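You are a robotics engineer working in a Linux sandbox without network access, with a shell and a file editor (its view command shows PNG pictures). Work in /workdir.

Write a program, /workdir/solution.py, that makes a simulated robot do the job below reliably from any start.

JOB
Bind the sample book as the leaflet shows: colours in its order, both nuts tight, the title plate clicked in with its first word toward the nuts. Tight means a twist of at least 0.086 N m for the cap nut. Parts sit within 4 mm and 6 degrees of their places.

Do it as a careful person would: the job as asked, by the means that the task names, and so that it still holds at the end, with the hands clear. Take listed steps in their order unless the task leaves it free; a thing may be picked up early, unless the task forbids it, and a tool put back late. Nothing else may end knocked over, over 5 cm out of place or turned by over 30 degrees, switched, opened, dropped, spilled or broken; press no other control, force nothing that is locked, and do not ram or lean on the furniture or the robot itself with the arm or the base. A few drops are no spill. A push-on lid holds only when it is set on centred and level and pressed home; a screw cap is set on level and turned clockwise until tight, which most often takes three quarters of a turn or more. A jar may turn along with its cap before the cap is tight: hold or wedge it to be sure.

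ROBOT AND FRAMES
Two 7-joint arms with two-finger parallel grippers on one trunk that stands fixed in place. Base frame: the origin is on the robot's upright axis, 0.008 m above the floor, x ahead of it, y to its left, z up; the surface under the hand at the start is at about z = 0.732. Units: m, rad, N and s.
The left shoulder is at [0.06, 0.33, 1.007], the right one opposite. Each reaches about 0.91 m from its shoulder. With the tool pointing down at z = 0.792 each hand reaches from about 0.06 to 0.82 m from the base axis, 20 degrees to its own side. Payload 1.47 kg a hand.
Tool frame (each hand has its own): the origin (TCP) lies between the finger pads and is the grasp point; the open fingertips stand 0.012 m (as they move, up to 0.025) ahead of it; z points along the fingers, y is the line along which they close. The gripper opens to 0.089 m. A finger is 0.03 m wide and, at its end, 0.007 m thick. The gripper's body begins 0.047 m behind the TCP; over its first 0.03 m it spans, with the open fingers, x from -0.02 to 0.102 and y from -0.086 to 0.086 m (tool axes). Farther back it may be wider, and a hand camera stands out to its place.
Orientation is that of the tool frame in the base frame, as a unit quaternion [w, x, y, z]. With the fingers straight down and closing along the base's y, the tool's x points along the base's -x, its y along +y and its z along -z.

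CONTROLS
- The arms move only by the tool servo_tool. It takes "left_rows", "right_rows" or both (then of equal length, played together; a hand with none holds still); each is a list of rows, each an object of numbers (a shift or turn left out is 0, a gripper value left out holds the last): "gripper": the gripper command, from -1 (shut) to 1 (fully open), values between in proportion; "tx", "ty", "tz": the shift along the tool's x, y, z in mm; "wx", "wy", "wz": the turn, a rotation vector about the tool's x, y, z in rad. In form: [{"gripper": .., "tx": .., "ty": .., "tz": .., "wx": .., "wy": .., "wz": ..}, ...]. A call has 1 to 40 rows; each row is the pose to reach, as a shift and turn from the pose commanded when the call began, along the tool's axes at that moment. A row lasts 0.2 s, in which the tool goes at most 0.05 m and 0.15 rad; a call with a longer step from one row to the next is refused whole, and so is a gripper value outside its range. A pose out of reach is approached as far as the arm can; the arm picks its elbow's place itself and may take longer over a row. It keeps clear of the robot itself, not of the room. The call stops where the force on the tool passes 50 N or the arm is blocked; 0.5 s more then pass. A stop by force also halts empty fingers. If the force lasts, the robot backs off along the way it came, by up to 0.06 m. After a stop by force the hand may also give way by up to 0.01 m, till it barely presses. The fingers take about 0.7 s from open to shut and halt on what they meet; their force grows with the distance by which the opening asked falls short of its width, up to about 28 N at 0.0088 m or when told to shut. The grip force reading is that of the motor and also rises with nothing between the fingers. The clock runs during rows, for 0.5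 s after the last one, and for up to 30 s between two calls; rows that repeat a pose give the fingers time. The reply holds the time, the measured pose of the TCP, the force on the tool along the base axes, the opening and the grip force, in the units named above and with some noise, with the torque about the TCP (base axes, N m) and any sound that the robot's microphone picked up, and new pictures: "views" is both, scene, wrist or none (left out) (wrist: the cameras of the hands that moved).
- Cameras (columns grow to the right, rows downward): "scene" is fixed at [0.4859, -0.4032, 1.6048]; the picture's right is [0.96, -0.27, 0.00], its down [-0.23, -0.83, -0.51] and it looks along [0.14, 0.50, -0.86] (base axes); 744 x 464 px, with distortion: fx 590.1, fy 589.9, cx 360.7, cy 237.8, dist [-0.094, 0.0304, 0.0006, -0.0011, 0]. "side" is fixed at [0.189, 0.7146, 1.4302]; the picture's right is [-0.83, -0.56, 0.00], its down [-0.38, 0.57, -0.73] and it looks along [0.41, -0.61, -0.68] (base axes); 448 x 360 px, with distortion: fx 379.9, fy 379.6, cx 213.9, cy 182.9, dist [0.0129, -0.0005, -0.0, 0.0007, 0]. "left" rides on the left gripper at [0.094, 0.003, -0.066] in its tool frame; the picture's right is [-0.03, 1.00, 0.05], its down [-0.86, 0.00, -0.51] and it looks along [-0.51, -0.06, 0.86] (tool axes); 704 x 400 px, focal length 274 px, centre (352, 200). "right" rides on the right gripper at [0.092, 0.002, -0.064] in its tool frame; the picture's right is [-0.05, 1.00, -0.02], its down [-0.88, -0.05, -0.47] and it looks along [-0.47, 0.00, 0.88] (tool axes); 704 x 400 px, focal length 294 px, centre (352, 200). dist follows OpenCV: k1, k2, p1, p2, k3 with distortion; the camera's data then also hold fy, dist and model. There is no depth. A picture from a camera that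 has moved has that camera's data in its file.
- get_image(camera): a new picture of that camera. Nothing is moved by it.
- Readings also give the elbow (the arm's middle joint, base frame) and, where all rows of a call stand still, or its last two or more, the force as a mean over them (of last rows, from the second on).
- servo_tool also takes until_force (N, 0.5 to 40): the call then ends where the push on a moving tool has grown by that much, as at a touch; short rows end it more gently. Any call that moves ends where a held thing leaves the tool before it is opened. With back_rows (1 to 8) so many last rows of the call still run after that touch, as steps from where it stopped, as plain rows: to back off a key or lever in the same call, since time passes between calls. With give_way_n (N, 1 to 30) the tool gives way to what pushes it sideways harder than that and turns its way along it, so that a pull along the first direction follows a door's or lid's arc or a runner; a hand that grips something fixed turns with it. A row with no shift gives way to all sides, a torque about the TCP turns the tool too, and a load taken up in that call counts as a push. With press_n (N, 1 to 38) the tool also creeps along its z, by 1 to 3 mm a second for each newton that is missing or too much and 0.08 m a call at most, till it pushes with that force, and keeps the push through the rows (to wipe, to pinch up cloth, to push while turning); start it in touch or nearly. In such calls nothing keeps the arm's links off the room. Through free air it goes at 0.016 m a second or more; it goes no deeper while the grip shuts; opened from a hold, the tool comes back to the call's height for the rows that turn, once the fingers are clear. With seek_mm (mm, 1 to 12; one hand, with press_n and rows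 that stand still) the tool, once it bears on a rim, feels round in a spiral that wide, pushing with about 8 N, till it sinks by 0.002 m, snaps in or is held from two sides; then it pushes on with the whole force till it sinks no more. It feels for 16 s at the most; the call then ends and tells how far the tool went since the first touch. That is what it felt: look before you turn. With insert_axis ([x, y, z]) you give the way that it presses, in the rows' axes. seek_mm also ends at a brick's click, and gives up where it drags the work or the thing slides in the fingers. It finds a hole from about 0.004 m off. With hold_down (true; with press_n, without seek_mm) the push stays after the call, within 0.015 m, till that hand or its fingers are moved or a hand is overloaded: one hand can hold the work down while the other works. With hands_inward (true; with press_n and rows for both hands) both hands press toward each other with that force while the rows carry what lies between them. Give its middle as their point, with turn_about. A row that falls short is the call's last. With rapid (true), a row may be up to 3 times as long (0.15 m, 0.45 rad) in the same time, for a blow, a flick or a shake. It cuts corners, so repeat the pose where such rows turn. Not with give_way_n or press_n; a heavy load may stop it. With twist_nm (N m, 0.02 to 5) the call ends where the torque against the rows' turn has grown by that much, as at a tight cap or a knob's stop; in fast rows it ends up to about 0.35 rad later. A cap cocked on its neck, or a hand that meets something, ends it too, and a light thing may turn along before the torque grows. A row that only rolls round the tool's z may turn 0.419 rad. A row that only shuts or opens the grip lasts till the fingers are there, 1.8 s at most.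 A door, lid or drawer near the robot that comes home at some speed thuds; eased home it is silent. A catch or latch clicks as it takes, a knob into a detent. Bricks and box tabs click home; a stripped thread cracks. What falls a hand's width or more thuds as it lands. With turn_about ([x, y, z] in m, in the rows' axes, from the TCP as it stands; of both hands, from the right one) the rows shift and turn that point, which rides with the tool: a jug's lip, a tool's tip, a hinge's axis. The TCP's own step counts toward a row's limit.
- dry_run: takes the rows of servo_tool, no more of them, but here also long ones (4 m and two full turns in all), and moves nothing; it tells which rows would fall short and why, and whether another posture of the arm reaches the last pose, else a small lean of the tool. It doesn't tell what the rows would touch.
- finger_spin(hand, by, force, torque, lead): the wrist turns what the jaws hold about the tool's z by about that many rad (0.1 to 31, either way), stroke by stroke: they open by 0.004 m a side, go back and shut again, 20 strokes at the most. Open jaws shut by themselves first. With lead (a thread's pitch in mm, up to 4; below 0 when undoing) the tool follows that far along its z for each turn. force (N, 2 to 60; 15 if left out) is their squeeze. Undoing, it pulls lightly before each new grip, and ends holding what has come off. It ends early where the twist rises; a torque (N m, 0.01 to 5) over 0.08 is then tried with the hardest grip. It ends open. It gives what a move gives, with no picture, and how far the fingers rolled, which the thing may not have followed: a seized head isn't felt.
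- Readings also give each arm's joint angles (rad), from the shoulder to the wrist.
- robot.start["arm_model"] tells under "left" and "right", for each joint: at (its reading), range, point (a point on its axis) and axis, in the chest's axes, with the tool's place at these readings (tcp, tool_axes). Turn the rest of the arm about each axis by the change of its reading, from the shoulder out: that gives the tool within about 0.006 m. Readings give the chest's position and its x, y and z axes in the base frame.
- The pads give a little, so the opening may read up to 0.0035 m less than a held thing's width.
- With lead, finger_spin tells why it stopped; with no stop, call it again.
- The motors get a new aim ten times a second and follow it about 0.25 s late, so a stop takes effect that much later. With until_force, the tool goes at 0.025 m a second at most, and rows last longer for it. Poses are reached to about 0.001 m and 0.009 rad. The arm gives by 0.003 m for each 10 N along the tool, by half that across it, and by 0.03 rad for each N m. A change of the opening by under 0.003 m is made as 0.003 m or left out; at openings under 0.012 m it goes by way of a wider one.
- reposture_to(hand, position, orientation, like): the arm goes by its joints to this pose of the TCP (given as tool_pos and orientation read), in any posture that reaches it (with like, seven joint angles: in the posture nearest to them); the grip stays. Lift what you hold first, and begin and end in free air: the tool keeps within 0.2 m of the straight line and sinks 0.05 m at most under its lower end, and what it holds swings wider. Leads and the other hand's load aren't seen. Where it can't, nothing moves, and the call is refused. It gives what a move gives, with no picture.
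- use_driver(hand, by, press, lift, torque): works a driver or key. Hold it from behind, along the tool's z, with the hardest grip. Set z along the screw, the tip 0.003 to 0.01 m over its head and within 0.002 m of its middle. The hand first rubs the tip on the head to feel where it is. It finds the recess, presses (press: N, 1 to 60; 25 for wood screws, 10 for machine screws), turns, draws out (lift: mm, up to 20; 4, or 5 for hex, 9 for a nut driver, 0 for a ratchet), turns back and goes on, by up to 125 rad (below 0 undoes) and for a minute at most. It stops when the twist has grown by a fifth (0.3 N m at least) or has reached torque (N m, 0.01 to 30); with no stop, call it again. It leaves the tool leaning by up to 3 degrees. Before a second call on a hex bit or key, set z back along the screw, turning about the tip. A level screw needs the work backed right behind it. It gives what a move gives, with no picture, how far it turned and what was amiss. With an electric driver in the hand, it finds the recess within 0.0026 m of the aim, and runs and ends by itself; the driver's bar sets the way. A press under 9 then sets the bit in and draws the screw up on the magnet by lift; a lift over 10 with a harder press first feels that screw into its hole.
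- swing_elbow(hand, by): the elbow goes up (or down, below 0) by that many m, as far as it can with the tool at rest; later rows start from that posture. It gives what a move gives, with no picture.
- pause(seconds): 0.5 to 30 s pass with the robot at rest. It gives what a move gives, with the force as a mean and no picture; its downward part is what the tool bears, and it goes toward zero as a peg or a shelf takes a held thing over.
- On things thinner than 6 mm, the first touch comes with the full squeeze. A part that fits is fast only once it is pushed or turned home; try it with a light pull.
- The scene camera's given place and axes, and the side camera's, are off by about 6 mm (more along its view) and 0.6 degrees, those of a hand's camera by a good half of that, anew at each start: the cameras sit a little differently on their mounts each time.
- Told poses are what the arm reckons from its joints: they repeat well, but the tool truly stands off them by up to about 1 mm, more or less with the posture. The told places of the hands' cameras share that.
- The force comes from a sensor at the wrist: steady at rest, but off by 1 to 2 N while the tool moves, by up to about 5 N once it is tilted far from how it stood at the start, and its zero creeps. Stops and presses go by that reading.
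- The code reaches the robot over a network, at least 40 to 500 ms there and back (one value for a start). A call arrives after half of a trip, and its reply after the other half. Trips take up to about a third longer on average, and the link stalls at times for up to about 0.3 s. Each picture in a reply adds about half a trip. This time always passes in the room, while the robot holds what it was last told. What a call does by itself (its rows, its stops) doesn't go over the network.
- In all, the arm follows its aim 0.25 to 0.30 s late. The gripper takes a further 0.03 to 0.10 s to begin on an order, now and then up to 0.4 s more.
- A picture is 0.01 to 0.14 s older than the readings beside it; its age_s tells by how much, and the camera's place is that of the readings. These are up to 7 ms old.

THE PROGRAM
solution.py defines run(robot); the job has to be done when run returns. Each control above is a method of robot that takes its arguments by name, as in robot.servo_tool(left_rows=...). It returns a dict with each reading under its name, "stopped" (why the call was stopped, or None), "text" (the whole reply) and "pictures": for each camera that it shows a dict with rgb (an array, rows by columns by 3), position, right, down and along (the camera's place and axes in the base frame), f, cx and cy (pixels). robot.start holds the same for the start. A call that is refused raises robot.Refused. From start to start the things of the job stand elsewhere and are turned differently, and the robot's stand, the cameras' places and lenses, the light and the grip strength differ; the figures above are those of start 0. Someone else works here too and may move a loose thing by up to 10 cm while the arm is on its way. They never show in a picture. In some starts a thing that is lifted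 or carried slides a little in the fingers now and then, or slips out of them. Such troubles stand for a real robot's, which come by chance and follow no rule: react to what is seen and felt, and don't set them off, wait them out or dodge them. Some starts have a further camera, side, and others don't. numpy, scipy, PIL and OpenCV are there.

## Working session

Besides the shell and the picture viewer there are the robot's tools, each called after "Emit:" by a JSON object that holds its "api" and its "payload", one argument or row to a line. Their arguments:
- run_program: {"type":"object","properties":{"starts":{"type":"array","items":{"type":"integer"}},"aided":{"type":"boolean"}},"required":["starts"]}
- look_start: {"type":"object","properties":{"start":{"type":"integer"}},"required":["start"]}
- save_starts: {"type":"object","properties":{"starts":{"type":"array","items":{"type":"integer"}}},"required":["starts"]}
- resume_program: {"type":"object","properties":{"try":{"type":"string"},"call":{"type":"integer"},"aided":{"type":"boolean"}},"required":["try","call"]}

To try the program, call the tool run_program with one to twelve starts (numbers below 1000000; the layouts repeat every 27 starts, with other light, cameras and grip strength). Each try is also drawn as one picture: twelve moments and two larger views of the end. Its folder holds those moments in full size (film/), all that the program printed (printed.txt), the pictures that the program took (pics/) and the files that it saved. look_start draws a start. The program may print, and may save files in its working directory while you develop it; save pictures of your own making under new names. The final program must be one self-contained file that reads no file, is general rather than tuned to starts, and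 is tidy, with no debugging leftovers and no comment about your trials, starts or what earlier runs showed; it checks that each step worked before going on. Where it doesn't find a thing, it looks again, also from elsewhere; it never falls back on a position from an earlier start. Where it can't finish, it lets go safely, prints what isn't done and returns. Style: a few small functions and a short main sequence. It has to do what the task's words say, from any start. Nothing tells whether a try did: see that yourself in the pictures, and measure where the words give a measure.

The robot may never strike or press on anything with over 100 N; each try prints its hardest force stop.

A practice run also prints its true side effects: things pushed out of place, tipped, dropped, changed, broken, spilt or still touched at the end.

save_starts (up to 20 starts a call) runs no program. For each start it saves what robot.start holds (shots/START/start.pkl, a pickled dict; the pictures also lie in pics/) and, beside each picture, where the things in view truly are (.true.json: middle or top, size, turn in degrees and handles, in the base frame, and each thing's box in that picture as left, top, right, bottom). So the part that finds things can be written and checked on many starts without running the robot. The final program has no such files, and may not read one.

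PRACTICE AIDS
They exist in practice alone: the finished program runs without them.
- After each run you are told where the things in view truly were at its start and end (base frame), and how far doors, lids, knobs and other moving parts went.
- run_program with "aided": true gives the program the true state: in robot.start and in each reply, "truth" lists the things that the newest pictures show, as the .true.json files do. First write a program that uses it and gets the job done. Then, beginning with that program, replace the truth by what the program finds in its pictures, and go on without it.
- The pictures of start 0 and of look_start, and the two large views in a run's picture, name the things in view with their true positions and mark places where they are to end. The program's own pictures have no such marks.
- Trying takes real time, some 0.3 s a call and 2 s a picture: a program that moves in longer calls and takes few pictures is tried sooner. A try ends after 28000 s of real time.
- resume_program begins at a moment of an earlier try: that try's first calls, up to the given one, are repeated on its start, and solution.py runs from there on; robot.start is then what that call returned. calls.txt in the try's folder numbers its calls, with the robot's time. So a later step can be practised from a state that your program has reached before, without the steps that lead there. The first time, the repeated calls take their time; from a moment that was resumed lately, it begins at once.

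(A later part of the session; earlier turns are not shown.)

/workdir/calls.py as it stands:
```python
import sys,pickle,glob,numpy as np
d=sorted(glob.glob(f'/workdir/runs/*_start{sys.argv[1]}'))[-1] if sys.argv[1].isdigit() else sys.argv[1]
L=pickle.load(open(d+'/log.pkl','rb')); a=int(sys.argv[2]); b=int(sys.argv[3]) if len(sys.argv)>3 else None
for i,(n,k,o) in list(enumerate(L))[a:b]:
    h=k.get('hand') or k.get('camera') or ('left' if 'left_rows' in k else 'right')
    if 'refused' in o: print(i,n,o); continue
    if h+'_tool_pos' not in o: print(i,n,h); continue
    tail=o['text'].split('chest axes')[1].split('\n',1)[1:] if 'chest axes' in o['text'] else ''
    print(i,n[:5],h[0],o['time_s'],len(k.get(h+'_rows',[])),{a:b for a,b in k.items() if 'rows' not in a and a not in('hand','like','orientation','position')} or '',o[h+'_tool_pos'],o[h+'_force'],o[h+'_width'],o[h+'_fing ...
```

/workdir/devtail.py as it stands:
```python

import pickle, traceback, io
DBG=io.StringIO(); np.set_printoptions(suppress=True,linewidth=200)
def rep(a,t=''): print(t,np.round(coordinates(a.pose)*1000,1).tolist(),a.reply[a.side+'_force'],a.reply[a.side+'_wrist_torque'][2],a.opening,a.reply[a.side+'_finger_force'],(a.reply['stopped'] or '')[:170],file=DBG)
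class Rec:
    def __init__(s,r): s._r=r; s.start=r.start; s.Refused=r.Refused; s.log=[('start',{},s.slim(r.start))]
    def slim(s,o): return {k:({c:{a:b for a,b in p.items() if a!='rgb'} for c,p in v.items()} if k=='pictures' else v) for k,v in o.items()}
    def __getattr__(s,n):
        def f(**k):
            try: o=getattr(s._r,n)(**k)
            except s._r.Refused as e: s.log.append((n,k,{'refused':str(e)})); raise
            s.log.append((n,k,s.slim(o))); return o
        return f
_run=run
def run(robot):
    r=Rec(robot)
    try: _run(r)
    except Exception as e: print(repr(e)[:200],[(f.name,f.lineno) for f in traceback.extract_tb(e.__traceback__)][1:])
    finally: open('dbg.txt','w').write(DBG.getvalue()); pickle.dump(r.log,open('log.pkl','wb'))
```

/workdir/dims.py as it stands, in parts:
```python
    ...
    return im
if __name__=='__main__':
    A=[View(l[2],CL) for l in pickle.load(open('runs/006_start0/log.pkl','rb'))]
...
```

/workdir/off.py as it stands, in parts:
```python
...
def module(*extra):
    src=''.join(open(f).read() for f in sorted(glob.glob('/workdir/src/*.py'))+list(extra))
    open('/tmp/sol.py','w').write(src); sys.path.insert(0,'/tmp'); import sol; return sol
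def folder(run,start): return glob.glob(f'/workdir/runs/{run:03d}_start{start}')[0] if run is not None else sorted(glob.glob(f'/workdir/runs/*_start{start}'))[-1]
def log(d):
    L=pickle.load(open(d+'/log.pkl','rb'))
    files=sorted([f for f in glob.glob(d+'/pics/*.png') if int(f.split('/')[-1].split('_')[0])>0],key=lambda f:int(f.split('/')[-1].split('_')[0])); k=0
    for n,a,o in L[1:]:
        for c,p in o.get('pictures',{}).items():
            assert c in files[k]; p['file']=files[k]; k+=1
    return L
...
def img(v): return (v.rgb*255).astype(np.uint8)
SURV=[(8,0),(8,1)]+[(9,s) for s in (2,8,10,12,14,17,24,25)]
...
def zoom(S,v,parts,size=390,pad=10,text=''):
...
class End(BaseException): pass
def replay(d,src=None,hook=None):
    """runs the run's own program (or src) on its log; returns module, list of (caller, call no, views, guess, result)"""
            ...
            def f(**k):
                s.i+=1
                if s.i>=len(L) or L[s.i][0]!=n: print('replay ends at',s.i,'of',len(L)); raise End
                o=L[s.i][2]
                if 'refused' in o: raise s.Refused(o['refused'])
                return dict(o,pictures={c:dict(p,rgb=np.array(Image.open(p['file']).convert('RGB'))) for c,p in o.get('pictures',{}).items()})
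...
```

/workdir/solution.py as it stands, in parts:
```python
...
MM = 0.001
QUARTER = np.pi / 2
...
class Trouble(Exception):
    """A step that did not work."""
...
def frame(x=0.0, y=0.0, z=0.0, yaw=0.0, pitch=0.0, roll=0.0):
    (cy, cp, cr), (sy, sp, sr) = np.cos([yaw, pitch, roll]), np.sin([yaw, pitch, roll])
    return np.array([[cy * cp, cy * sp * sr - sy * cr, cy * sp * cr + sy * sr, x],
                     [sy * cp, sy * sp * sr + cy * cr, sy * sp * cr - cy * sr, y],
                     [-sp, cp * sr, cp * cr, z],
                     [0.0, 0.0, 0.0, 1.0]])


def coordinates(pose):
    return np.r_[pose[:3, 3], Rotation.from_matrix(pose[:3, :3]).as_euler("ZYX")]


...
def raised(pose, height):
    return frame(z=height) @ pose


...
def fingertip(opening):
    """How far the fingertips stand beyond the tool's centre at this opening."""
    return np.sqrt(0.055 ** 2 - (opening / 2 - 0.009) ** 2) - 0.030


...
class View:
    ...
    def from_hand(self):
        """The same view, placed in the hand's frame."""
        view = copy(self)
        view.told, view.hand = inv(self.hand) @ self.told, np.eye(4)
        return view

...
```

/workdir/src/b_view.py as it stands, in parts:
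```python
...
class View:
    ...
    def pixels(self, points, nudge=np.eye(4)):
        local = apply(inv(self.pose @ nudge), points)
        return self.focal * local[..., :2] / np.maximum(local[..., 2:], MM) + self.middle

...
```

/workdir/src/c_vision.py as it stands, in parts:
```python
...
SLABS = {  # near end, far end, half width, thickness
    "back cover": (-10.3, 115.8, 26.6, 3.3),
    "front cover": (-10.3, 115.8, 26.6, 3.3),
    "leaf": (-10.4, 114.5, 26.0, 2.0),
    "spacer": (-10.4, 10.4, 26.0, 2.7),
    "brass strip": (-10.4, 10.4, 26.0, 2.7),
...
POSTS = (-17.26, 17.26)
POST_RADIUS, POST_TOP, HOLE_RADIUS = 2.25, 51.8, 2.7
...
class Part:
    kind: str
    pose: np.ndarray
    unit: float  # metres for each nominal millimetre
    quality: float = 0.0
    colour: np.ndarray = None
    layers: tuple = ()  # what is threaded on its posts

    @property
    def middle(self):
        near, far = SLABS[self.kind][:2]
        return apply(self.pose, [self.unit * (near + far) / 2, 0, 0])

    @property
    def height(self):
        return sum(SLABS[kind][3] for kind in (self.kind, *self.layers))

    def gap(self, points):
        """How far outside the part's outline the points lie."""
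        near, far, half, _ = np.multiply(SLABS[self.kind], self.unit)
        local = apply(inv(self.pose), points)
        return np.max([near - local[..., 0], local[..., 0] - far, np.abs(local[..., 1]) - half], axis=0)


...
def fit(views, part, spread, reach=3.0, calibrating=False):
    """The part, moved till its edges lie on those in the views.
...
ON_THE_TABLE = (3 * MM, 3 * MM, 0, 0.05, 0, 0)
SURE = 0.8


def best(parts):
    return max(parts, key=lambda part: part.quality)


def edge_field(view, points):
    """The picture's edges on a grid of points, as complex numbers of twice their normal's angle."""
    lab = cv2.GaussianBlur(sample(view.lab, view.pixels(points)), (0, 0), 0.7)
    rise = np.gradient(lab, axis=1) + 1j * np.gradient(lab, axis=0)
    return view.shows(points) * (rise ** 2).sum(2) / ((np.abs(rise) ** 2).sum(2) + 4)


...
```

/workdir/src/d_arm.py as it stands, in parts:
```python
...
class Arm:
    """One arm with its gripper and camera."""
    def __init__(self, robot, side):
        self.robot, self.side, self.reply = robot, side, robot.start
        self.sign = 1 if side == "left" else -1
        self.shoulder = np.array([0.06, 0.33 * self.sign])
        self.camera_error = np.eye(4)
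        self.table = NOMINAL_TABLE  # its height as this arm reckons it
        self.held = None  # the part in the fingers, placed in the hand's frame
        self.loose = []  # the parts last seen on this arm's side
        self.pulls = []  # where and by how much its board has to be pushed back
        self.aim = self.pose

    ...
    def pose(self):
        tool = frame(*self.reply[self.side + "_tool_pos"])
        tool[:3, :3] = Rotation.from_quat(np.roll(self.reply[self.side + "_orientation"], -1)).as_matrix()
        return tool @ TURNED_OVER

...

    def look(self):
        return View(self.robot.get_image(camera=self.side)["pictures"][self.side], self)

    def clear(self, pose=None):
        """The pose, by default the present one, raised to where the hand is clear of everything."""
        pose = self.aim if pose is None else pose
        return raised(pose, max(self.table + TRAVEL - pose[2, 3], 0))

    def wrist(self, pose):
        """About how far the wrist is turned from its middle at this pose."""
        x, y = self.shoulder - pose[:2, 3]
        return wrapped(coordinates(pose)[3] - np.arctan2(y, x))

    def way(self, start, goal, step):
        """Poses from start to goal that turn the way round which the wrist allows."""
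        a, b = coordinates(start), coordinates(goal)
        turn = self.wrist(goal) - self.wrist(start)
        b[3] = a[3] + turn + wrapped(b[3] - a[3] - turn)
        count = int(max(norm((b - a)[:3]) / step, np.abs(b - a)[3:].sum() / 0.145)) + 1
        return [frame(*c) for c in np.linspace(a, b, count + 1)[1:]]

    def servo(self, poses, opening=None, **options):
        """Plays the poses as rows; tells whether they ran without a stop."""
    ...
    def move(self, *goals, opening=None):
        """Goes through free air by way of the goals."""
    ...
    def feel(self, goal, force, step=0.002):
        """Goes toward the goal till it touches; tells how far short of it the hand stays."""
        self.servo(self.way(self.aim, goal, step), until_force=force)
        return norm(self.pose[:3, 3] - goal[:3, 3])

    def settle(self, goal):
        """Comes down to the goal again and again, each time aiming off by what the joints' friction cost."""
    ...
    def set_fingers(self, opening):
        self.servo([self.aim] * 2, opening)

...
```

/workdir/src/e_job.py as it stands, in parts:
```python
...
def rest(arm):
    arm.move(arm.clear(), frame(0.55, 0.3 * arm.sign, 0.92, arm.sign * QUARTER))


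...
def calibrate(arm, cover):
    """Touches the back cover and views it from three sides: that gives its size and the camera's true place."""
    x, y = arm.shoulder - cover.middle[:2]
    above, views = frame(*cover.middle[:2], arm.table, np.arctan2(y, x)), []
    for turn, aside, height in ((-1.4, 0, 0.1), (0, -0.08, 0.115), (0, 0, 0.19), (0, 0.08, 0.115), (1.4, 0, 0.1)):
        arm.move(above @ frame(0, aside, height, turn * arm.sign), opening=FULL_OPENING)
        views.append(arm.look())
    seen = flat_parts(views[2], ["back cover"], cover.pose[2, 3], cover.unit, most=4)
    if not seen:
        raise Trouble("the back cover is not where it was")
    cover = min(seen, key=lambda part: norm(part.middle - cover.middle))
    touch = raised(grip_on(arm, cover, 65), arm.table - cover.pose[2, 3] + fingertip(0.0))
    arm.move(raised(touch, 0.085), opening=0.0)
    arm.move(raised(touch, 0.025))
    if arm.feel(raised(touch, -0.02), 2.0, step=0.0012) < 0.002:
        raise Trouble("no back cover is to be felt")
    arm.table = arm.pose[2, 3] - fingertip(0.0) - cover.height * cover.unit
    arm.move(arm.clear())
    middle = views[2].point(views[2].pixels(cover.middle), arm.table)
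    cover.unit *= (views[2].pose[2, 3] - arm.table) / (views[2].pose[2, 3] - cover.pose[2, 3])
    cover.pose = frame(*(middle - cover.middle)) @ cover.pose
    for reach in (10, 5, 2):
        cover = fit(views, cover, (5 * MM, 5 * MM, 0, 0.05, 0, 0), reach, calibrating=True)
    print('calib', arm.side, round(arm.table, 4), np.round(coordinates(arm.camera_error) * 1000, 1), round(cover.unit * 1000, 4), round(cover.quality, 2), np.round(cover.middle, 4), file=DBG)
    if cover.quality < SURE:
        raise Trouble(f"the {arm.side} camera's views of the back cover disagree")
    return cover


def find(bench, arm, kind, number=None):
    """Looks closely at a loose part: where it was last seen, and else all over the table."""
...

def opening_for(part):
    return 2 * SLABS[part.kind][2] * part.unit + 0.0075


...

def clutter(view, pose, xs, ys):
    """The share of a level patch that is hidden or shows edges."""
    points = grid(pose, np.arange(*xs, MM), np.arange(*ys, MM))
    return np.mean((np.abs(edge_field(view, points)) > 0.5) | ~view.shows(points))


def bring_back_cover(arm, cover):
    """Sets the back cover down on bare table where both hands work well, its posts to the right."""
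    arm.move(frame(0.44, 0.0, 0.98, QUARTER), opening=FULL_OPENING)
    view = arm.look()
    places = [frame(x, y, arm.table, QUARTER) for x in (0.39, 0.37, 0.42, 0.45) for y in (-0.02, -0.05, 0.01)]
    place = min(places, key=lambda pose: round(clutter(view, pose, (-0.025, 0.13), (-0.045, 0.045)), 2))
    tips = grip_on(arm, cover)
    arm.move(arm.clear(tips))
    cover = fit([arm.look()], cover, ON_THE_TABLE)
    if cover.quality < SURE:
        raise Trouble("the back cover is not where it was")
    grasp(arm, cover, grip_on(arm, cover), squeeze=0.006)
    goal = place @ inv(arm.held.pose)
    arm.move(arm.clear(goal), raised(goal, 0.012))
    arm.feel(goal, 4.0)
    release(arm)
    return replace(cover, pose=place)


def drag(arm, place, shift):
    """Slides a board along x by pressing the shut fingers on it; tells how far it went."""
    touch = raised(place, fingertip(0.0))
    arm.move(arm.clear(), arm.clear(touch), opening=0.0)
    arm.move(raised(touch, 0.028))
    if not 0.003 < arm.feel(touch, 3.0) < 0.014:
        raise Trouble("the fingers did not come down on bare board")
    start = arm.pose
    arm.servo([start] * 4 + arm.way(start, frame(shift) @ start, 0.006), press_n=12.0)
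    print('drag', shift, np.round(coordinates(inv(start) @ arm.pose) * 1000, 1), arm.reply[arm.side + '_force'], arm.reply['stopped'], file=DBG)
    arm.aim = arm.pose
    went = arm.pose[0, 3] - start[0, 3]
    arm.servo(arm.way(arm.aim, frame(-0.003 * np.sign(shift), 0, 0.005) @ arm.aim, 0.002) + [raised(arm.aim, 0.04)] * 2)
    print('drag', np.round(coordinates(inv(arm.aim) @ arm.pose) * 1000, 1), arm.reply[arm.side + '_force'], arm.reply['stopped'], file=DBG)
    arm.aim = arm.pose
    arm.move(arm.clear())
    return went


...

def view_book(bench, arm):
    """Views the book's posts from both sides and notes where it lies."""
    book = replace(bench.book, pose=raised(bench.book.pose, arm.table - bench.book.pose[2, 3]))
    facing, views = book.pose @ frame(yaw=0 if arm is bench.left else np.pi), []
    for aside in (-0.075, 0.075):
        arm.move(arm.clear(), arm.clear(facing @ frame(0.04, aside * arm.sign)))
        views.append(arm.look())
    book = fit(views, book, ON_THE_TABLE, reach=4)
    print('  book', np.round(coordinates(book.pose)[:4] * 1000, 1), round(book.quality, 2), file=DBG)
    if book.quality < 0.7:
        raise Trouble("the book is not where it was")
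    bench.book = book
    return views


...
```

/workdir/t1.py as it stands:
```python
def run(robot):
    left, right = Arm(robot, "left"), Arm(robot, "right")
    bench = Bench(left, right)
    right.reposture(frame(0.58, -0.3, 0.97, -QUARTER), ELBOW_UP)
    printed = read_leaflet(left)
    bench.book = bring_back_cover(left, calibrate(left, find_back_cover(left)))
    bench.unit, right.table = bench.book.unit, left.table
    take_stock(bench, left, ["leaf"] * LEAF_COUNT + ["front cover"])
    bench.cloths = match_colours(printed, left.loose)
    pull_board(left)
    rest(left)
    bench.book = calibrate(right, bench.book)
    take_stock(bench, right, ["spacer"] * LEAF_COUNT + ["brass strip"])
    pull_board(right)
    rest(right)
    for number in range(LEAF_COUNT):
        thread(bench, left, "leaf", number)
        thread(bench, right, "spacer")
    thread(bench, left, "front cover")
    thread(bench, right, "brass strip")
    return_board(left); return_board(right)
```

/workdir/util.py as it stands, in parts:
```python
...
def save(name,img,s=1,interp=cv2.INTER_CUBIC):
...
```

```bash
cd /workdir && grep -h -E "^(T|  book)" runs/018*/dbg.txt | cut -c1-60; grep -v settle runs/017*/dbg.txt | tail -10 | cut -c1-70; python - <<'E'
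from off import *
S,F=replay(folder(18,1))
ims=[zoom(S,v,[o],size=260,pad=25,text=str(i)) for n,i,vs,g,o in F[-2:] for v in vs]
S,F=replay(folder(17,1))
ims+=[zoom(S,v,[o],size=260,pad=5,text=str(i)) for n,i,vs,g,o in F[-3:] for v in vs]
save('a',tile(ims,4))
E
```

```text
  book [ 390.8  -18.9  741.4 1572.6] 0.89
T 1 0 5.6 0.9 [0.3, -0.6, 0.2] [-0.1 -0.  -0.4  0.  -2.8 -0.
  book [ 391.9  -18.3  741.4 1575.7] 0.87
T 0 -1 1.0 None [0.0, -0.3, 0.2] [-0.2  0.2 -0.1 -0.6 -2.6 -
  book [ 391.8  -18.6  741.4 1575.3] 0.88
T -1.5 0 6.0 0.4 [-0.5, -0.7, -0.1] [-0.1  0.   0.1 -0.2 -2.
  book [ 389.6  -18.1  741.4 1571.4] 0.88
T 0 1.5 5.9 0.1 [0.1, -0.4, 0.1] [-0.1  0.2  0.  -0.7 -3.  -
  book [ 389.4  -16.5  741.4 1575.5] 0.87
T 0 -1.5 0.6 None [0.0, -0.1, 0.3] [-0.1  0.   0.2 -0.8 -1.5
  book [ 389.6  -16.8  741.4 1578.5] 0.88
T 2 0 6.0 0.2 [0.2, -0.3, 0.1] [-0.2 -0.1  0.1  0.4 -1.7  0.
  book [ 391.8  -16.1  741.4 1582.8] 0.87
T 0 2 6.1 0.8 [0.0, -0.6, 0.3] [-0.   0.3 -0.2 -1.3 -3.2 -1.
  book [ 391.7  -17.6  741.4 1567.6] 0.29
  book [ 391.2  -19.9  741.4 1567.3] 0.91
  held [-49.2  -0.1 -17.7   0.3   3.2  -2.3] 0.86
  held [-48.3   0.  -16.2   1.   22.3  -0.7] 0.72
T -1.5 0 1.4 None [-0.8, 0.6, 2.8] [ 0.9  0.1  1.5  0.8 19.1  1.6] 0.7
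  book [ 391.2  -19.8  741.4 1567.1] 0.91
  held [-48.8  -0.2 -13.7   3.8  63.5   0.3] 0.68
  held [-49.   -0.1 -13.4  -1.2  74.7  -0.7] 0.74
T 0 1.5 0.4 None [-0.1, 0.0, -0.4] [-0.2  0.2  0.3 -5.  11.1 -0.6] 0.7
  book [ 390.8  -18.9  741.4 1562.3] 0.91
  held [-49.1  -0.2 -13.6   1.5  76.   -1.9] 0.3
trouble the book is not where it was
trouble the leaf has slipped in the fingers
```

View /workdir/v/a.png

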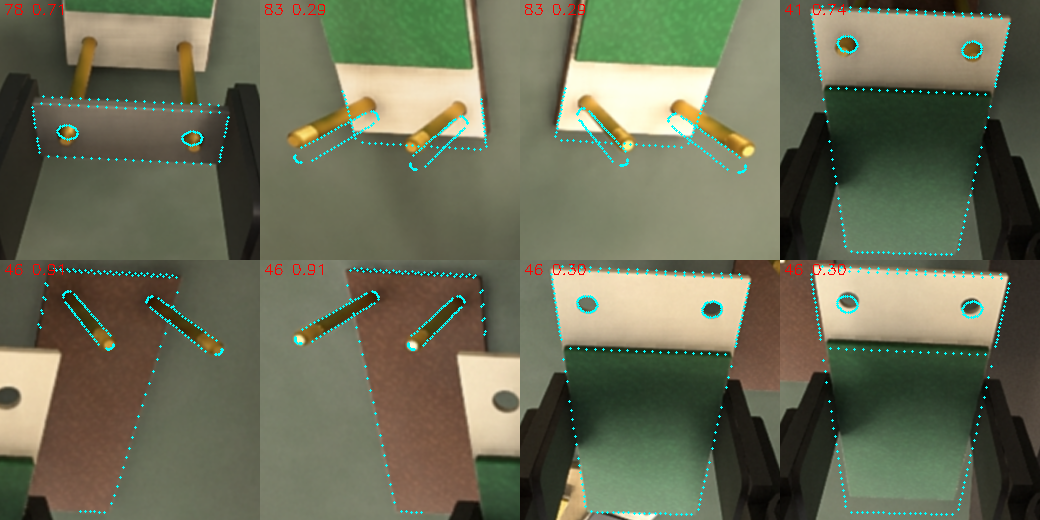

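```bash
cd /workdir && python - <<'E'
p='src/c_vision.py'; s=open(p).read()
s=s.replace('''def edge_field(view, points):''','''def refit(views, part, spread, enough, shifts):
    """Like fit, but if that is not good enough, it also starts from these shifted poses."""
    found = fit(views, part, spread, reach=4)
    if found.quality < enough:
        found = best([found] + [fit(views, replace(part, pose=part.pose @ shift), spread, reach=4) for shift in shifts])
    return fit(views, found, spread, reach=2)


def edge_field(view, points):''')
s=s.replace("SURE = 0.8\n","IN_THE_FINGERS = (2 * MM, 0.5 * MM, MM, 0.01, 0.02, 0.01)\nSURE = 0.8\n")
open(p,'w').write(s)

p='src/d_arm.py'; s=open(p).read()
s=s.replace('''    def look(self):''','''    @property
    def gripping(self):
        return self.reply[self.side + "_finger_force"] > 2.0 and self.opening > 0.004

    def look(self):''')
s=s.replace('''        self.loose = []''','''        self.source = None  # the pose in which the hand took it
        self.loose = []''')
open(p,'w').write(s)

p='src/e_job.py'; s=open(p).read()
a=s.index('def opening_for'); b=s.index('def clutter')
s=s[:a]+'''def grip_width(part):
    return 2 * part.unit * (POSTS[1] + POST_RADIUS if part.kind == "back cover" else SLABS[part.kind][2])


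def opening_for(part):
    return grip_width(part) + 0.0075


def grip_on(arm, part):
    """The place of the fingertips on a part's underside, turned as suits the wrist."""
    if part.kind in ("leaf", "front cover"):
        return part.pose @ frame(42 * part.unit)
    return handy(arm, part.pose)


def handy(arm, pose):
    """The pose or its half turn, whichever suits the wrist better."""
    return min(pose, pose @ frame(yaw=np.pi), key=lambda pose: abs(arm.wrist(pose) + arm.sign * 0.9))


def grasp(arm, part, tips):
    """Takes the part with the fingertips at this place, or as near as what it lies on lets them, and lifts it."""
    width, opening = grip_width(part), opening_for(part)
    goal, growth = raised(tips, fingertip(width)), fingertip(width) - fingertip(opening)
    arm.move(arm.clear(goal), raised(goal, 0.03), raised(goal, 0.015), opening=opening)
    if not arm.servo(arm.way(arm.aim, goal, 0.003), until_force=2.5):
        if arm.pose[2, 3] - fingertip(opening) > max(part.pose[2, 3], tips[2, 3]) + 0.0015:
            raise Trouble(f"the fingers met something beside the {part.kind}")
        arm.move(raised(arm.pose, growth))
    arm.set_fingers(width - 0.009)
    print('  grasp', np.round(coordinates(inv(arm.pose) @ part.pose) * 1000, 1), round(arm.opening - width, 4), arm.reply[arm.side + '_finger_force'], arm.reply[arm.side + '_force'], file=DBG)
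    x, _, z, yaw, _, _ = coordinates(inv(arm.pose) @ part.pose)
    arm.held, arm.source = replace(part, pose=frame(x, 0, z, QUARTER * round(yaw / QUARTER))), arm.aim
    if not arm.gripping or arm.opening > width + 0.0025:
        raise Trouble(f"the fingers did not close on the {part.kind}")
    arm.move(raised(arm.aim, 0.01), arm.clear())


def release(arm):
    """Opens the fingers a little and draws the hand up."""
    arm.set_fingers(opening_for(arm.held) + 0.0015)
    arm.held = None
    arm.move(raised(arm.aim, 0.01), arm.clear())


def set_down(arm, pose):
    """Lowers the hand to this pose, or till what it holds bears, and lets go."""
    if norm((arm.aim - pose)[:3, 3]) > 0.005:
        arm.move(arm.clear(), arm.clear(pose), raised(pose, 0.025))
        arm.feel(raised(pose, -MM), 2.5, 0.004)
    release(arm)


'''+s[b:]
a=s.index('    tips = grip_on(arm, cover)\n'); b=s.index('def drag')
s=s[:a]+'''    arm.move(arm.clear(handy(arm, cover.pose @ frame(0.05))))
    cover = fit([arm.look()], cover, ON_THE_TABLE)
    if cover.quality < SURE:
        raise Trouble("the back cover is not where it was")
    grasp(arm, cover, raised(grip_on(arm, cover), 0.012))
    goal = place @ inv(arm.held.pose)
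    arm.move(arm.clear(goal), raised(goal, 0.025))
    arm.feel(goal, 2.5, 0.004)
    if not arm.gripping:
        raise Trouble("the back cover has slipped out of the fingers")
    release(arm)
    return replace(cover, pose=place)


'''+s[b:]
s=s.replace("grip_on(arm, cover, 65)","handy(arm, cover.pose @ frame(0.065))")
a=s.index('def view_book')
s=s[:a]+'''def sight_book(bench, views):
    """Notes where the book lies in these views."""
    book = replace(bench.book, pose=raised(bench.book.pose, views[0].arm.table - bench.book.pose[2, 3]))
    book = refit(views, book, ON_THE_TABLE, SURE, [frame(x * MM, y * MM) for x in (-5, 0, 5) for y in (-5, 0, 5)])
    print('  book', np.round(coordinates(book.pose)[:4] * 1000, 1), round(book.quality, 2), file=DBG)
    if book.quality < 0.7:
        raise Trouble("the book is not where it was")
    bench.book = book


def view_book(bench, arm):
    """Views the book's posts from both sides."""
    facing, views = bench.book.pose @ frame(yaw=0 if arm is bench.left else np.pi), []
    for aside in (-0.075, 0.075):
        arm.move(arm.clear(), arm.clear(facing @ frame(0.04, aside * arm.sign)))
        views.append(arm.look())
    sight_book(bench, views)
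    return views[-1]


def check_hold(arm, view):
    """Sees just how the part sits in the fingers; tells how far it has shifted."""
    part = arm.held
    if not arm.gripping:
        raise Trouble(f"the {part.kind} has slipped out of the fingers")
    pivot = inv(part.pose) @ frame(z=part.pose[2, 3])
    slips = [pivot @ frame(x * MM, pitch=pitch) @ inv(pivot) for x in range(-8, 9, 4) for pitch in (-0.12, 0, 0.12)]
    arm.held = refit([view.from_hand()], part, IN_THE_FINGERS, 0.65, slips)
    print('  held', np.round(coordinates(arm.held.pose) * 1000, 1), round(arm.held.quality, 2), file=DBG)
    if arm.held.quality < 0.5 or arm.held.pose[2, 2] < np.cos(0.15):
        raise Trouble(f"the {part.kind} has turned in the fingers")
    return norm((arm.held.pose - part.pose)[:3, 3])


def slip_on(arm, depth):
    """Lowers a hole over a post's tip, circling a little if it catches."""
    goal = raised(arm.aim, -depth)
    if arm.servo(arm.way(arm.aim, goal, 0.0015), until_force=1.5):
        return True
    print('  caught', round((arm.pose - goal)[2, 3] * 1000, 1), file=DBG)
    circles = [frame(0.0013 * np.cos(k * np.pi / 4), 0.0013 * np.sin(k * np.pi / 4), -k * MM / 8) @ arm.aim for k in range(25)]
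    return arm.servo(circles + arm.way(raised(arm.aim, -0.003), goal, MM), until_force=7.0)


def thread(bench, arm, kind, number=None):
    """Fetches a part and lowers it over both posts onto the book."""
    part = find(bench, arm, kind, number)
    tips = grip_on(arm, part)
    if arm is bench.right:
        part.pose = tips @ frame(yaw=np.pi)
    grasp(arm, part, raised(tips, -0.0035))
    check_hold(arm, view_book(bench, arm))
    book = bench.book
    for _ in range(3):
        arm.settle(raised(book.pose, POST_TOP * book.unit + 0.003) @ inv(arm.held.pose))
        if check_hold(arm, arm.look()) < 0.8 * MM:
            break
    if not slip_on(arm, 0.011) or check_hold(arm, arm.look()) > 0.003:
        raise Trouble(f"the {kind} did not go over the posts")
    drop = (arm.pose @ arm.held.pose - book.pose)[2, 3] - book.height * book.unit - 0.0035
    short = arm.feel(raised(arm.aim, -max(drop, 0)), 4.0, 0.004)
    print('  thread', kind, round(short, 4), arm.reply[arm.side + '_force'], arm.reply['time_s'], file=DBG)
    if short > 0.004:
        raise Trouble(f"the {kind} sticks on the posts")
    release(arm)
    book.layers += (kind,)
    sight_book(bench, [arm.look()])
    rest(arm)
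'''
open(p,'w').write(s)
E
cat src/*.py t1.py devtail.py > solution.py; python -c "import solution"
```

```text
(no output)
```

Emit:
{"api": "run_program", "payload": {
  "starts": [1,24]
}}

```text
start 1: the program ran to its end; ended at 731 s after 434 calls; force stops 0; side effects: book spine board was pushed out of place; picture: runs/019_start1/film.png
truly, at the start (base frame, m): back cover middle [0.58, 0.079, 0.767], turned 142.0 degrees; green sample leaf middle [0.684, 0.254, 0.761], turned 75.0 degrees; spacer middle [0.701, -0.055, 0.76], turned -81.0 degrees; red sample leaf middle [0.548, 0.443, 0.761], turned 61.0 degrees; spacer middle [0.699, -0.103, 0.76], turned -100.0 degrees; blue sample leaf middle [0.708, 0.418, 0.761], turned -93.0 degrees; spacer middle [0.696, -0.147, 0.76], turned -101.0 degrees; yellow sample leaf middle [0.603, 0.263, 0.761], turned -112.0 degrees; spacer middle [0.681, -0.202, 0.76], turned -107.0 degrees; purple sample leaf middle [0.625, 0.429, 0.761], turned 70.0 degrees; spacer middle [0.785, -0.061, 0.76], turned -96.0 degrees; orange sample leaf middle [0.781, 0.409, 0.761], turned -98.0 degrees; spacer middle [0.781, -0.106, 0.76], turned -65.0 degrees; black sample leaf middle [0.53, 0.273, 0.761], turned 62.0 degrees; spacer middle [0.771, -0.156, 0.76], turned 95.0 degrees; front cover middle [0.766, 0.248, 0.761], turned -106.0 degrees
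truly, at the end (base frame, m): back cover middle [0.393, 0.04, 0.767], turned 91.0 degrees; green sample leaf middle [0.394, 0.039, 0.747], turned 91.0 degrees; spacer middle [0.394, -0.013, 0.762], turned -88.0 degrees; red sample leaf middle [0.393, 0.039, 0.752], turned 92.0 degrees; spacer middle [0.394, -0.013, 0.757], turned -88.0 degrees; blue sample leaf middle [0.393, 0.039, 0.756], turned 91.0 degrees; spacer middle [0.394, -0.013, 0.753], turned -89.0 degrees; yellow sample leaf middle [0.393, 0.039, 0.761], turned 92.0 degrees; spacer middle [0.394, -0.013, 0.748], turned -89.0 degrees; purple sample leaf middle [0.393, 0.039, 0.766], turned 91.0 degrees; spacer middle [0.394, -0.013, 0.776], turned -89.0 degrees; orange sample leaf middle [0.393, 0.039, 0.771], turned 91.0 degrees; spacer middle [0.394, -0.013, 0.772], turned -89.0 degrees; black sample leaf middle [0.393, 0.039, 0.775], turned 91.0 degrees; spacer middle [0.394, -0.013, 0.767], turned 92.0 degrees; front cover middle [0.392, 0.04, 0.781], turned 91.0 degrees
Trouble('the book is not where it was') [('run', 875), ('thread', 854), ('sight_book', 794)]

start 24: the program ran to its end; ended at 45 s after 28 calls; force stops 0; side effects: book back is still touched; picture: runs/019_start24/film.png
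truly, at the start (base frame, m): back cover middle [0.576, 0.136, 0.777], turned 155.0 degrees; green sample leaf middle [0.579, 0.452, 0.77], turned 71.0 degrees; spacer middle [0.631, -0.046, 0.767], turned -118.0 degrees; red sample leaf middle [0.716, 0.281, 0.77], turned 92.0 degrees; spacer middle [0.632, -0.1, 0.767], turned 98.0 degrees; blue sample leaf middle [0.476, 0.315, 0.77], turned 78.0 degrees; spacer middle [0.635, -0.158, 0.767], turned -105.0 degrees; yellow sample leaf middle [0.639, 0.296, 0.77], turned -97.0 degrees; spacer middle [0.635, -0.21, 0.767], turned 72.0 degrees; purple sample leaf middle [0.563, 0.306, 0.77], turned 80.0 degrees; spacer middle [0.714, -0.052, 0.767], turned 70.0 degrees; orange sample leaf middle [0.504, 0.464, 0.77], turned 62.0 degrees; spacer middle [0.721, -0.1, 0.767], turned -113.0 degrees; black sample leaf middle [0.737, 0.434, 0.77], turned -95.0 degrees; spacer middle [0.719, -0.156, 0.767], turned 68.0 degrees; front cover middle [0.66, 0.442, 0.77], turned 81.0 degrees
truly, at the end (base frame, m): back cover middle [0.576, 0.136, 0.777], turned 155.0 degrees; green sample leaf middle [0.579, 0.452, 0.77], turned 71.0 degrees; spacer middle [0.631, -0.046, 0.767], turned -118.0 degrees; red sample leaf middle [0.716, 0.281, 0.77], turned 92.0 degrees; spacer middle [0.632, -0.1, 0.767], turned 98.0 degrees; blue sample leaf middle [0.476, 0.315, 0.77], turned 78.0 degrees; spacer middle [0.635, -0.158, 0.767], turned -105.0 degrees; yellow sample leaf middle [0.639, 0.296, 0.77], turned -97.0 degrees; spacer middle [0.635, -0.21, 0.767], turned 72.0 degrees; purple sample leaf middle [0.563, 0.306, 0.77], turned 80.0 degrees; spacer middle [0.714, -0.052, 0.767], turned 70.0 degrees; orange sample leaf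 middle [0.504, 0.464, 0.77], turned 62.0 degrees; spacer middle [0.721, -0.1, 0.767], turned -113.0 degrees; black sample leaf middle [0.737, 0.434, 0.77], turned -95.0 degrees; spacer middle [0.719, -0.156, 0.767], turned 68.0 degrees; front cover middle [0.66, 0.442, 0.77], turned 81.0 degrees
Trouble('the fingers did not close on the back cover') [('run', 861), ('bring_back_cover', 736), ('grasp', 701)]
```

```bash
cd /workdir; for s in 1 24; do grep -E "calib|thread|caught" runs/019_start$s/dbg.txt; tail -7 runs/019_start$s/dbg.txt; done
```

```text
calib left 0.7414 [-1.3 -2.5 -2.  -2.8 -3.8 -4.2] 1.0081 0.88 [0.5802 0.0791 0.7414]
calib right 0.7414 [ 0.  -2.   3.3 -0.1 -2.7 -5.5] 1.0094 0.87 [0.3888 0.033  0.7414]
  thread leaf 0.0009 [-0.2, 0.5, 1.4] 200.8
  thread spacer 0.0005 [0.3, -0.5, 0.2] 231.9
  thread leaf 0.0008 [-0.3, 0.0, -0.8] 259.7
  caught 6.6
  thread spacer 0.0007 [0.1, -0.1, 0.3] 293.8
  thread leaf 0.0011 [0.2, 0.0, -0.5] 332.5
  caught 6.6
  thread spacer 0.0007 [0.2, -0.4, 0.8] 365.9
  caught 6.2
  thread leaf 0.0005 [0.0, 0.2, -0.9] 405.3
  caught 5.4
  thread spacer 0.0007 [-0.1, -0.2, 0.7] 443.4
  thread leaf 0.0007 [0.5, 0.0, -0.8] 475.6
  caught 6.2
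  thread spacer 0.0009 [0.5, -0.3, 0.9] 513.9
  thread leaf 0.0018 [0.2, -0.3, -1.0] 547.8
  caught 6.4
  thread spacer 0.0006 [0.5, -0.1, 0.5] 584.9
  caught 4.8
  thread leaf 0.0001 [0.2, -0.1, -1.4] 619.5
  caught 6.9
  thread spacer 0.001 [0.9, 0.0, 0.9] 657.2
  caught 7.7
  thread front cover 0.0008 [0.1, -0.1, -1.7] 699.3
  thread brass strip 0.0005 [0.8, 0.1, 0.7] 728.1
   settle [-0.4 -0.2 -0.6  0.8 -1.3 -0.4]
   settle [ 0.4  0.3 -0.1  0.8 -1.3 -0.4]
   settle [ 0.2 -0.1  0.3 -3.4 -2.7 -1.8]
  held [   0.8    0.4  -19.1 3138.4   31.9   -5.5] 0.95
  held [   0.8    0.1  -19.5 3139.6   33.2   -5.2] 0.71
  thread brass strip 0.0005 [0.8, 0.1, 0.7] 728.1
  book [ 393.8  -14.2  741.4 1596.1] 0.48
calib left 0.75 [ 1.8  1.2 -7.6 -5.2 -2.1  4.5] 1.0269 0.89 [0.5761 0.1367 0.75  ]
leaflet 0.87
calib left 0.75 [ 1.8  1.2 -7.6 -5.2 -2.1  4.5] 1.0269 0.89 [0.5761 0.1367 0.75  ]
  grasp [ -1.   -0.  -34.8  -2.9   2.6  -6.7] 0.0007 0.0 [0.4, -0.2, 0.2]
```

```bash
cd /workdir && python calls.py 24 -3 99 100; grep -E "book" runs/019_start1/dbg.txt | awk '{printf "%s %s %s | ", $3,$4,$7}'; python - <<'E'
from off import *
import time; t=time.time()
S,F=replay(folder(19,1)); print(time.time()-t)
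B=[f for f in F if 'sight_book' in f[0]]
last={f[1]:f for f in B}
ims=[zoom(S,v,[o],size=300,pad=20,text=str(i)) for n,i,vs,g,o in list(last.values())[-5:] for v in vs]
ims.append(cv2.resize(img(S.V[434])[:,152:552],(300,300)))
save('a',tile(ims,4))
E
```

```text
26 servo l 41.5 7  [0.625, 0.1142, 0.801] [0.1, -0.2, 0.1] 0.0472 0.0  
27 servo l 43.3 6 {'until_force': 2.5} [0.6252, 0.1143, 0.7859] [0.2, -0.3, 0.4] 0.0472 0.0  
28 servo l 45.1 2  [0.6248, 0.1145, 0.7848] [0.4, -0.2, 0.2] 0.0408 0.0  
389.7 -20. 0.91 | 389.5 -19.7 0.93 | 389.2 -19.9 0.89 | 389.2 -20.2 0.87 | 389.3 -19.9 0.87 | 389.3 -19.4 ] | 388.9 -20. 0.86 | 388.5 -19. 0.87 | 388.7 -18.9 0.78 | 389. -18.3 0.94 | 388.8 -18.4 0.87 | 388.3 -18.2 0.87 | 388.7 -17.8 0.85 | 388.9 -17.1 0.95 | 388.8 -17.4 0.86 | 390.9 -16.4 0.88 | 391.4 -16.2 0.84 | 391.4 -16.8 0.95 | 391.4 -16.8 0.87 | 392. -15.6 0.84 | 392.2 -15.2 0.85 | 392.6 -15.2 0.96 | 392. -15.5 ] | 392.5 -15.6 0.87 | 393. -15.3 0.85 | 392.4 -15.8 0.94 | 392.2 -16. 0.88 | 393.6 -14.3 0.87 | 393.9 -13.9 0.88 | 394.2 -12.5 0.79 | 393.8 -13.5 0.81 | 393.8 -14.2 0.48 | trouble the book is not where it was
34.13543510437012
```

View /workdir/v/a.png

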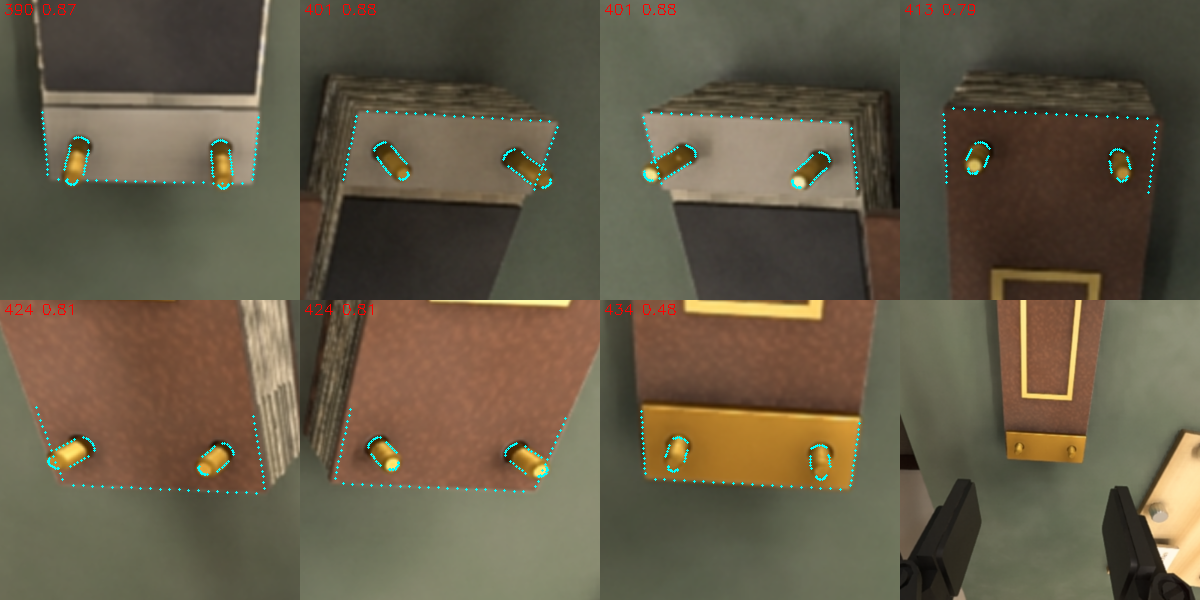

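```bash
cd /workdir && cat > bias.py <<'E'
import sys
from off import *
np.set_printoptions(suppress=True,linewidth=200,precision=1)
def bias(d,src=None,show=True):
    S,F=replay(d,src); L=log(d); rows=[]
    H={f[1]:f for f in F if 'check_hold' in f[0]}; B={f[1]:f for f in F if 'sight_book' in f[0]}
    bi=sorted(B)
    for a,b in zip(bi,bi[1:]):
        if len(B[a][2])!=2 or len(B[b][2])!=1: continue
        hs=[H[i] for i in sorted(H) if a<=i<b]; first=[f for f in F if 'check_hold' in f[0] and f[1]==a][0][3]
        hand=S.V[hs[-1][1]].hand; side=S.V[hs[-1][1]].arm.side
        A=S.Arm(types.SimpleNamespace(start=L[b-3][2]),side)
        r=[first.pose[:3,3]]+[hs[k][4].pose[:3,3] for k in (0,-2,-1)]+[(np.linalg.inv(hand)@B[a][4].pose)[:2,3],(np.linalg.inv(A.pose)@B[b][4].pose)[:2,3]]
        rows.append((first.kind,np.concatenate(r)*1000))
    for k in ('leaf','spacer','front cover','brass strip'):
        R=np.array([r for kk,r in rows if kk==k])
        if len(R):
            if show: print(R)
            print(k,R.mean(0))
    return S,F,H,B
if __name__=='__main__':
    print('grasp xyz | held view | held over | held in | posts before (hand at entry) | posts after (hand at release)')
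    for a in sys.argv[1:]: bias(a,show=len(sys.argv)<3)
E
python bias.py runs/019_start1
```

```text
grasp xyz | held view | held over | held in | posts before (hand at entry) | posts after (hand at release)
trouble the book is not where it was
[[-42.1   0.  -18.4 -42.7  -0.4 -17.5 -42.5  -0.4 -17.4 -42.8  -0.3 -17.9 -43.3  -0.4 -42.7   0.2]
 [-42.7   0.  -18.3 -43.3   0.2 -18.2 -43.1   0.2 -18.4 -43.    0.  -18.3 -43.5  -0.3 -42.8  -0.3]
 [-42.2   0.  -17.7 -42.5  -0.1 -16.  -42.3   0.  -16.2 -42.2   0.3 -16.1 -44.4   0.8 -43.   -0.1]
 [-43.1   0.  -18.3 -43.2   0.1 -17.2 -42.9   0.  -17.5 -42.8   0.1 -17.1 -45.    0.8 -43.7  -0.1]
 [-42.1   0.  -17.2 -42.5  -0.4 -16.2 -42.5  -0.  -16.4 -42.4  -0.2 -16.2 -43.4  -0.  -43.8  -0.1]
 [-41.4   0.  -18.  -41.5   0.  -17.5 -41.3   0.2 -17.7 -41.6  -0.1 -17.8 -41.3   0.5 -41.3   0.2]
 [-43.3   0.  -17.3 -43.8   0.1 -17.3 -43.4   0.1 -17.2 -44.    0.  -17.3 -43.3  -0.3 -43.8   0.1]]
leaf [-42.4   0.  -17.9 -42.8  -0.  -17.1 -42.6   0.  -17.2 -42.7  -0.  -17.2 -43.5   0.2 -43.   -0. ]
[[ -0.1   0.  -18.9   0.3   0.1 -19.2   0.6  -0.1 -19.1   0.4  -0.2 -18.8   0.6   0.3   0.1   0.5]
 [  0.5   0.  -18.7   1.6  -0.  -18.8   1.3   0.2 -18.8   1.3  -0.1 -18.5   1.1   0.3   1.1   0.3]
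 [  0.6   0.  -18.9   0.8   0.  -18.8   0.8   0.1 -18.7   1.   -0.1 -18.4   0.7   0.2   0.5  -0.2]
 [  0.2   0.  -18.6   0.3  -0.1 -18.7   0.6   0.1 -18.8   0.8   0.1 -18.5   1.4  -1.9  -0.1  -0.2]
 [  0.2   0.  -18.8   1.1   0.1 -18.3   0.4   0.3 -18.2   0.7  -0.3 -17.9   1.6  -0.4  -0.1   0. ]
 [ -0.4   0.  -19.7  -0.4   0.1 -19.7  -0.   -0.  -19.5  -0.2   0.  -19.3  -0.4  -0.7  -0.2   0.3]
 [  0.2   0.  -18.1   0.8  -0.  -18.2   0.6   0.2 -18.2   0.7   0.1 -18.2   1.9  -1.3   0.6  -0.4]]
spacer [  0.2   0.  -18.8   0.6   0.  -18.8   0.6   0.1 -18.7   0.7  -0.1 -18.5   1.   -0.5   0.3   0. ]
[[-42.6   0.  -20.4 -42.3  -0.1 -20.6 -42.5  -0.1 -20.5 -42.5  -0.  -20.7 -43.5  -0.5 -42.   -0.6]]
front cover [-42.6   0.  -20.4 -42.3  -0.1 -20.6 -42.5  -0.1 -20.5 -42.5  -0.  -20.7 -43.5  -0.5 -42.   -0.6]
[[  0.2   0.  -19.1   0.8  -0.4 -19.4   0.8   0.4 -19.1   0.8   0.1 -19.5   1.8  -0.2   2.6  -0.2]]
brass strip [  0.2   0.  -19.1   0.8  -0.4 -19.4   0.8   0.4 -19.1   0.8   0.1 -19.5   1.8  -0.2   2.6  -0.2]
```

```bash
cd /workdir && python - <<'E'
from off import *
np.set_printoptions(suppress=True,linewidth=200,precision=1)
R=[]
def hook(S):
    st=S.Arm.settle; sv=S.Arm.servo; G={}
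    def settle(a,goal): G['g']=goal; st(a,goal)
    def servo(a,poses,opening=None,**k):
        aim,p0=a.aim,a.pose; o=sv(a,poses,opening,**k)
        if k.get('until_force')==1.5:
            f=lambda P:np.r_[((P-G['g'])@a.held.pose)[:2,3],S.coordinates(np.linalg.inv(G['g'])@P)[3]*0.017]*1000
            R.append(np.r_[a.sign,o,f(aim),f(p0),f(a.pose),f(a.pose)-f(aim)])
        return o
    S.Arm.settle=settle; S.Arm.servo=servo
S,F=replay(folder(19,1),hook=hook)
R=np.array(R); print('side ok | aim-goal | before-goal | after-goal | after-aim'); print(R[R[:,0]>0]); print(R[R[:,0]<0])
E
```

```text
trouble the book is not where it was
side ok | aim-goal | before-goal | after-goal | after-aim
[[ 1.   1.  -0.3  0.4 -0.  -0.3  0.3 -0.  -0.   0.5 -0.   0.3  0.1 -0. ]
 [ 1.   1.  -0.   0.  -0.  -0.2 -0.3 -0.  -0.3 -0.6 -0.  -0.3 -0.6 -0. ]
 [ 1.   1.  -0.4  0.7  0.   0.4  0.4  0.2  0.8  0.3  0.2  1.1 -0.4  0.2]
 [ 1.   0.   0.2  0.3 -0.   0.2  0.3  0.   0.2  0.   0.   0.  -0.2  0. ]
 [ 1.   1.   0.9 -0.7  0.   0.3 -0.6  0.   0.4 -0.8  0.  -0.6 -0.1 -0. ]
 [ 1.   1.  -0.4 -0.6  0.   0.1  0.1  0.1  0.2 -0.1  0.1  0.6  0.4  0. ]
 [ 1.   0.  -0.5 -0.4 -0.   0.4  0.3  0.1  0.4  0.1  0.1  0.9  0.5  0.1]
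 [ 1.   0.  -0.9  1.  -0.   0.5 -0.1 -0.   0.4 -0.2 -0.   1.3 -1.2  0. ]]
[[-1.   1.  -0.2 -0.5 -0.  -0.3 -0.1 -0.  -0.  -0.3 -0.   0.2  0.2  0. ]
 [-1.   0.  -0.4  0.  -0.   0.1  0.   0.  -0.1 -0.   0.   0.3 -0.   0. ]
 [-1.   0.  -0.   0.   0.  -0.   0.1 -0.   0.3  0.2 -0.   0.3  0.2 -0. ]
 [-1.   0.   1.9  0.8 -0.1  0.2 -0.6 -0.   0.4 -0.3 -0.  -1.5 -1.1  0.1]
 [-1.   0.   0.4  0.1 -0.   0.2  0.4  0.   0.4 -0.   0.  -0.  -0.2  0. ]
 [-1.   0.   0.3 -0.3  0.   0.6  0.1  0.   0.6  0.   0.   0.3  0.4 -0. ]
 [-1.   0.   1.1  0.7 -0.1 -0.6  0.2 -0.  -0.6  0.2 -0.  -1.7 -0.5  0.1]
 [-1.   1.   0.1  0.   0.   0.1  0.2  0.1 -0.  -0.2  0.1 -0.1 -0.2  0. ]]
```

```bash
cd /workdir && python - <<'E'
from off import *
S=module()
V=views(S,folder(13,24)); n=len(V)
V=V[-18:]
ims=[]
for k,v in enumerate(V[:12]):
    P=np.array([0.492,-0.220,0.758]) if k<6 else np.array([0.571,-0.094,0.765])
    v.arm.camera_error=S.frame(*np.array([-2.4,2.6,-1.,-1.1,-3.,7.4])/1000)
    u=v.pixels(P); s=2.6
    ims.append(cv2.warpAffine(img(v),np.array([[s,0,100-u[0]*s],[0,s,100-u[1]*s]]),(200,200),flags=cv2.INTER_CUBIC))
save('a',tile(ims,6))
ims=[]
for r,s in SURV[:8]:
    v=views(S,folder(r,s),[8])[8]; ims.append(img(v)[:300,100:700])
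save('b',tile(ims,2))
E
```

```text
(no output)
```

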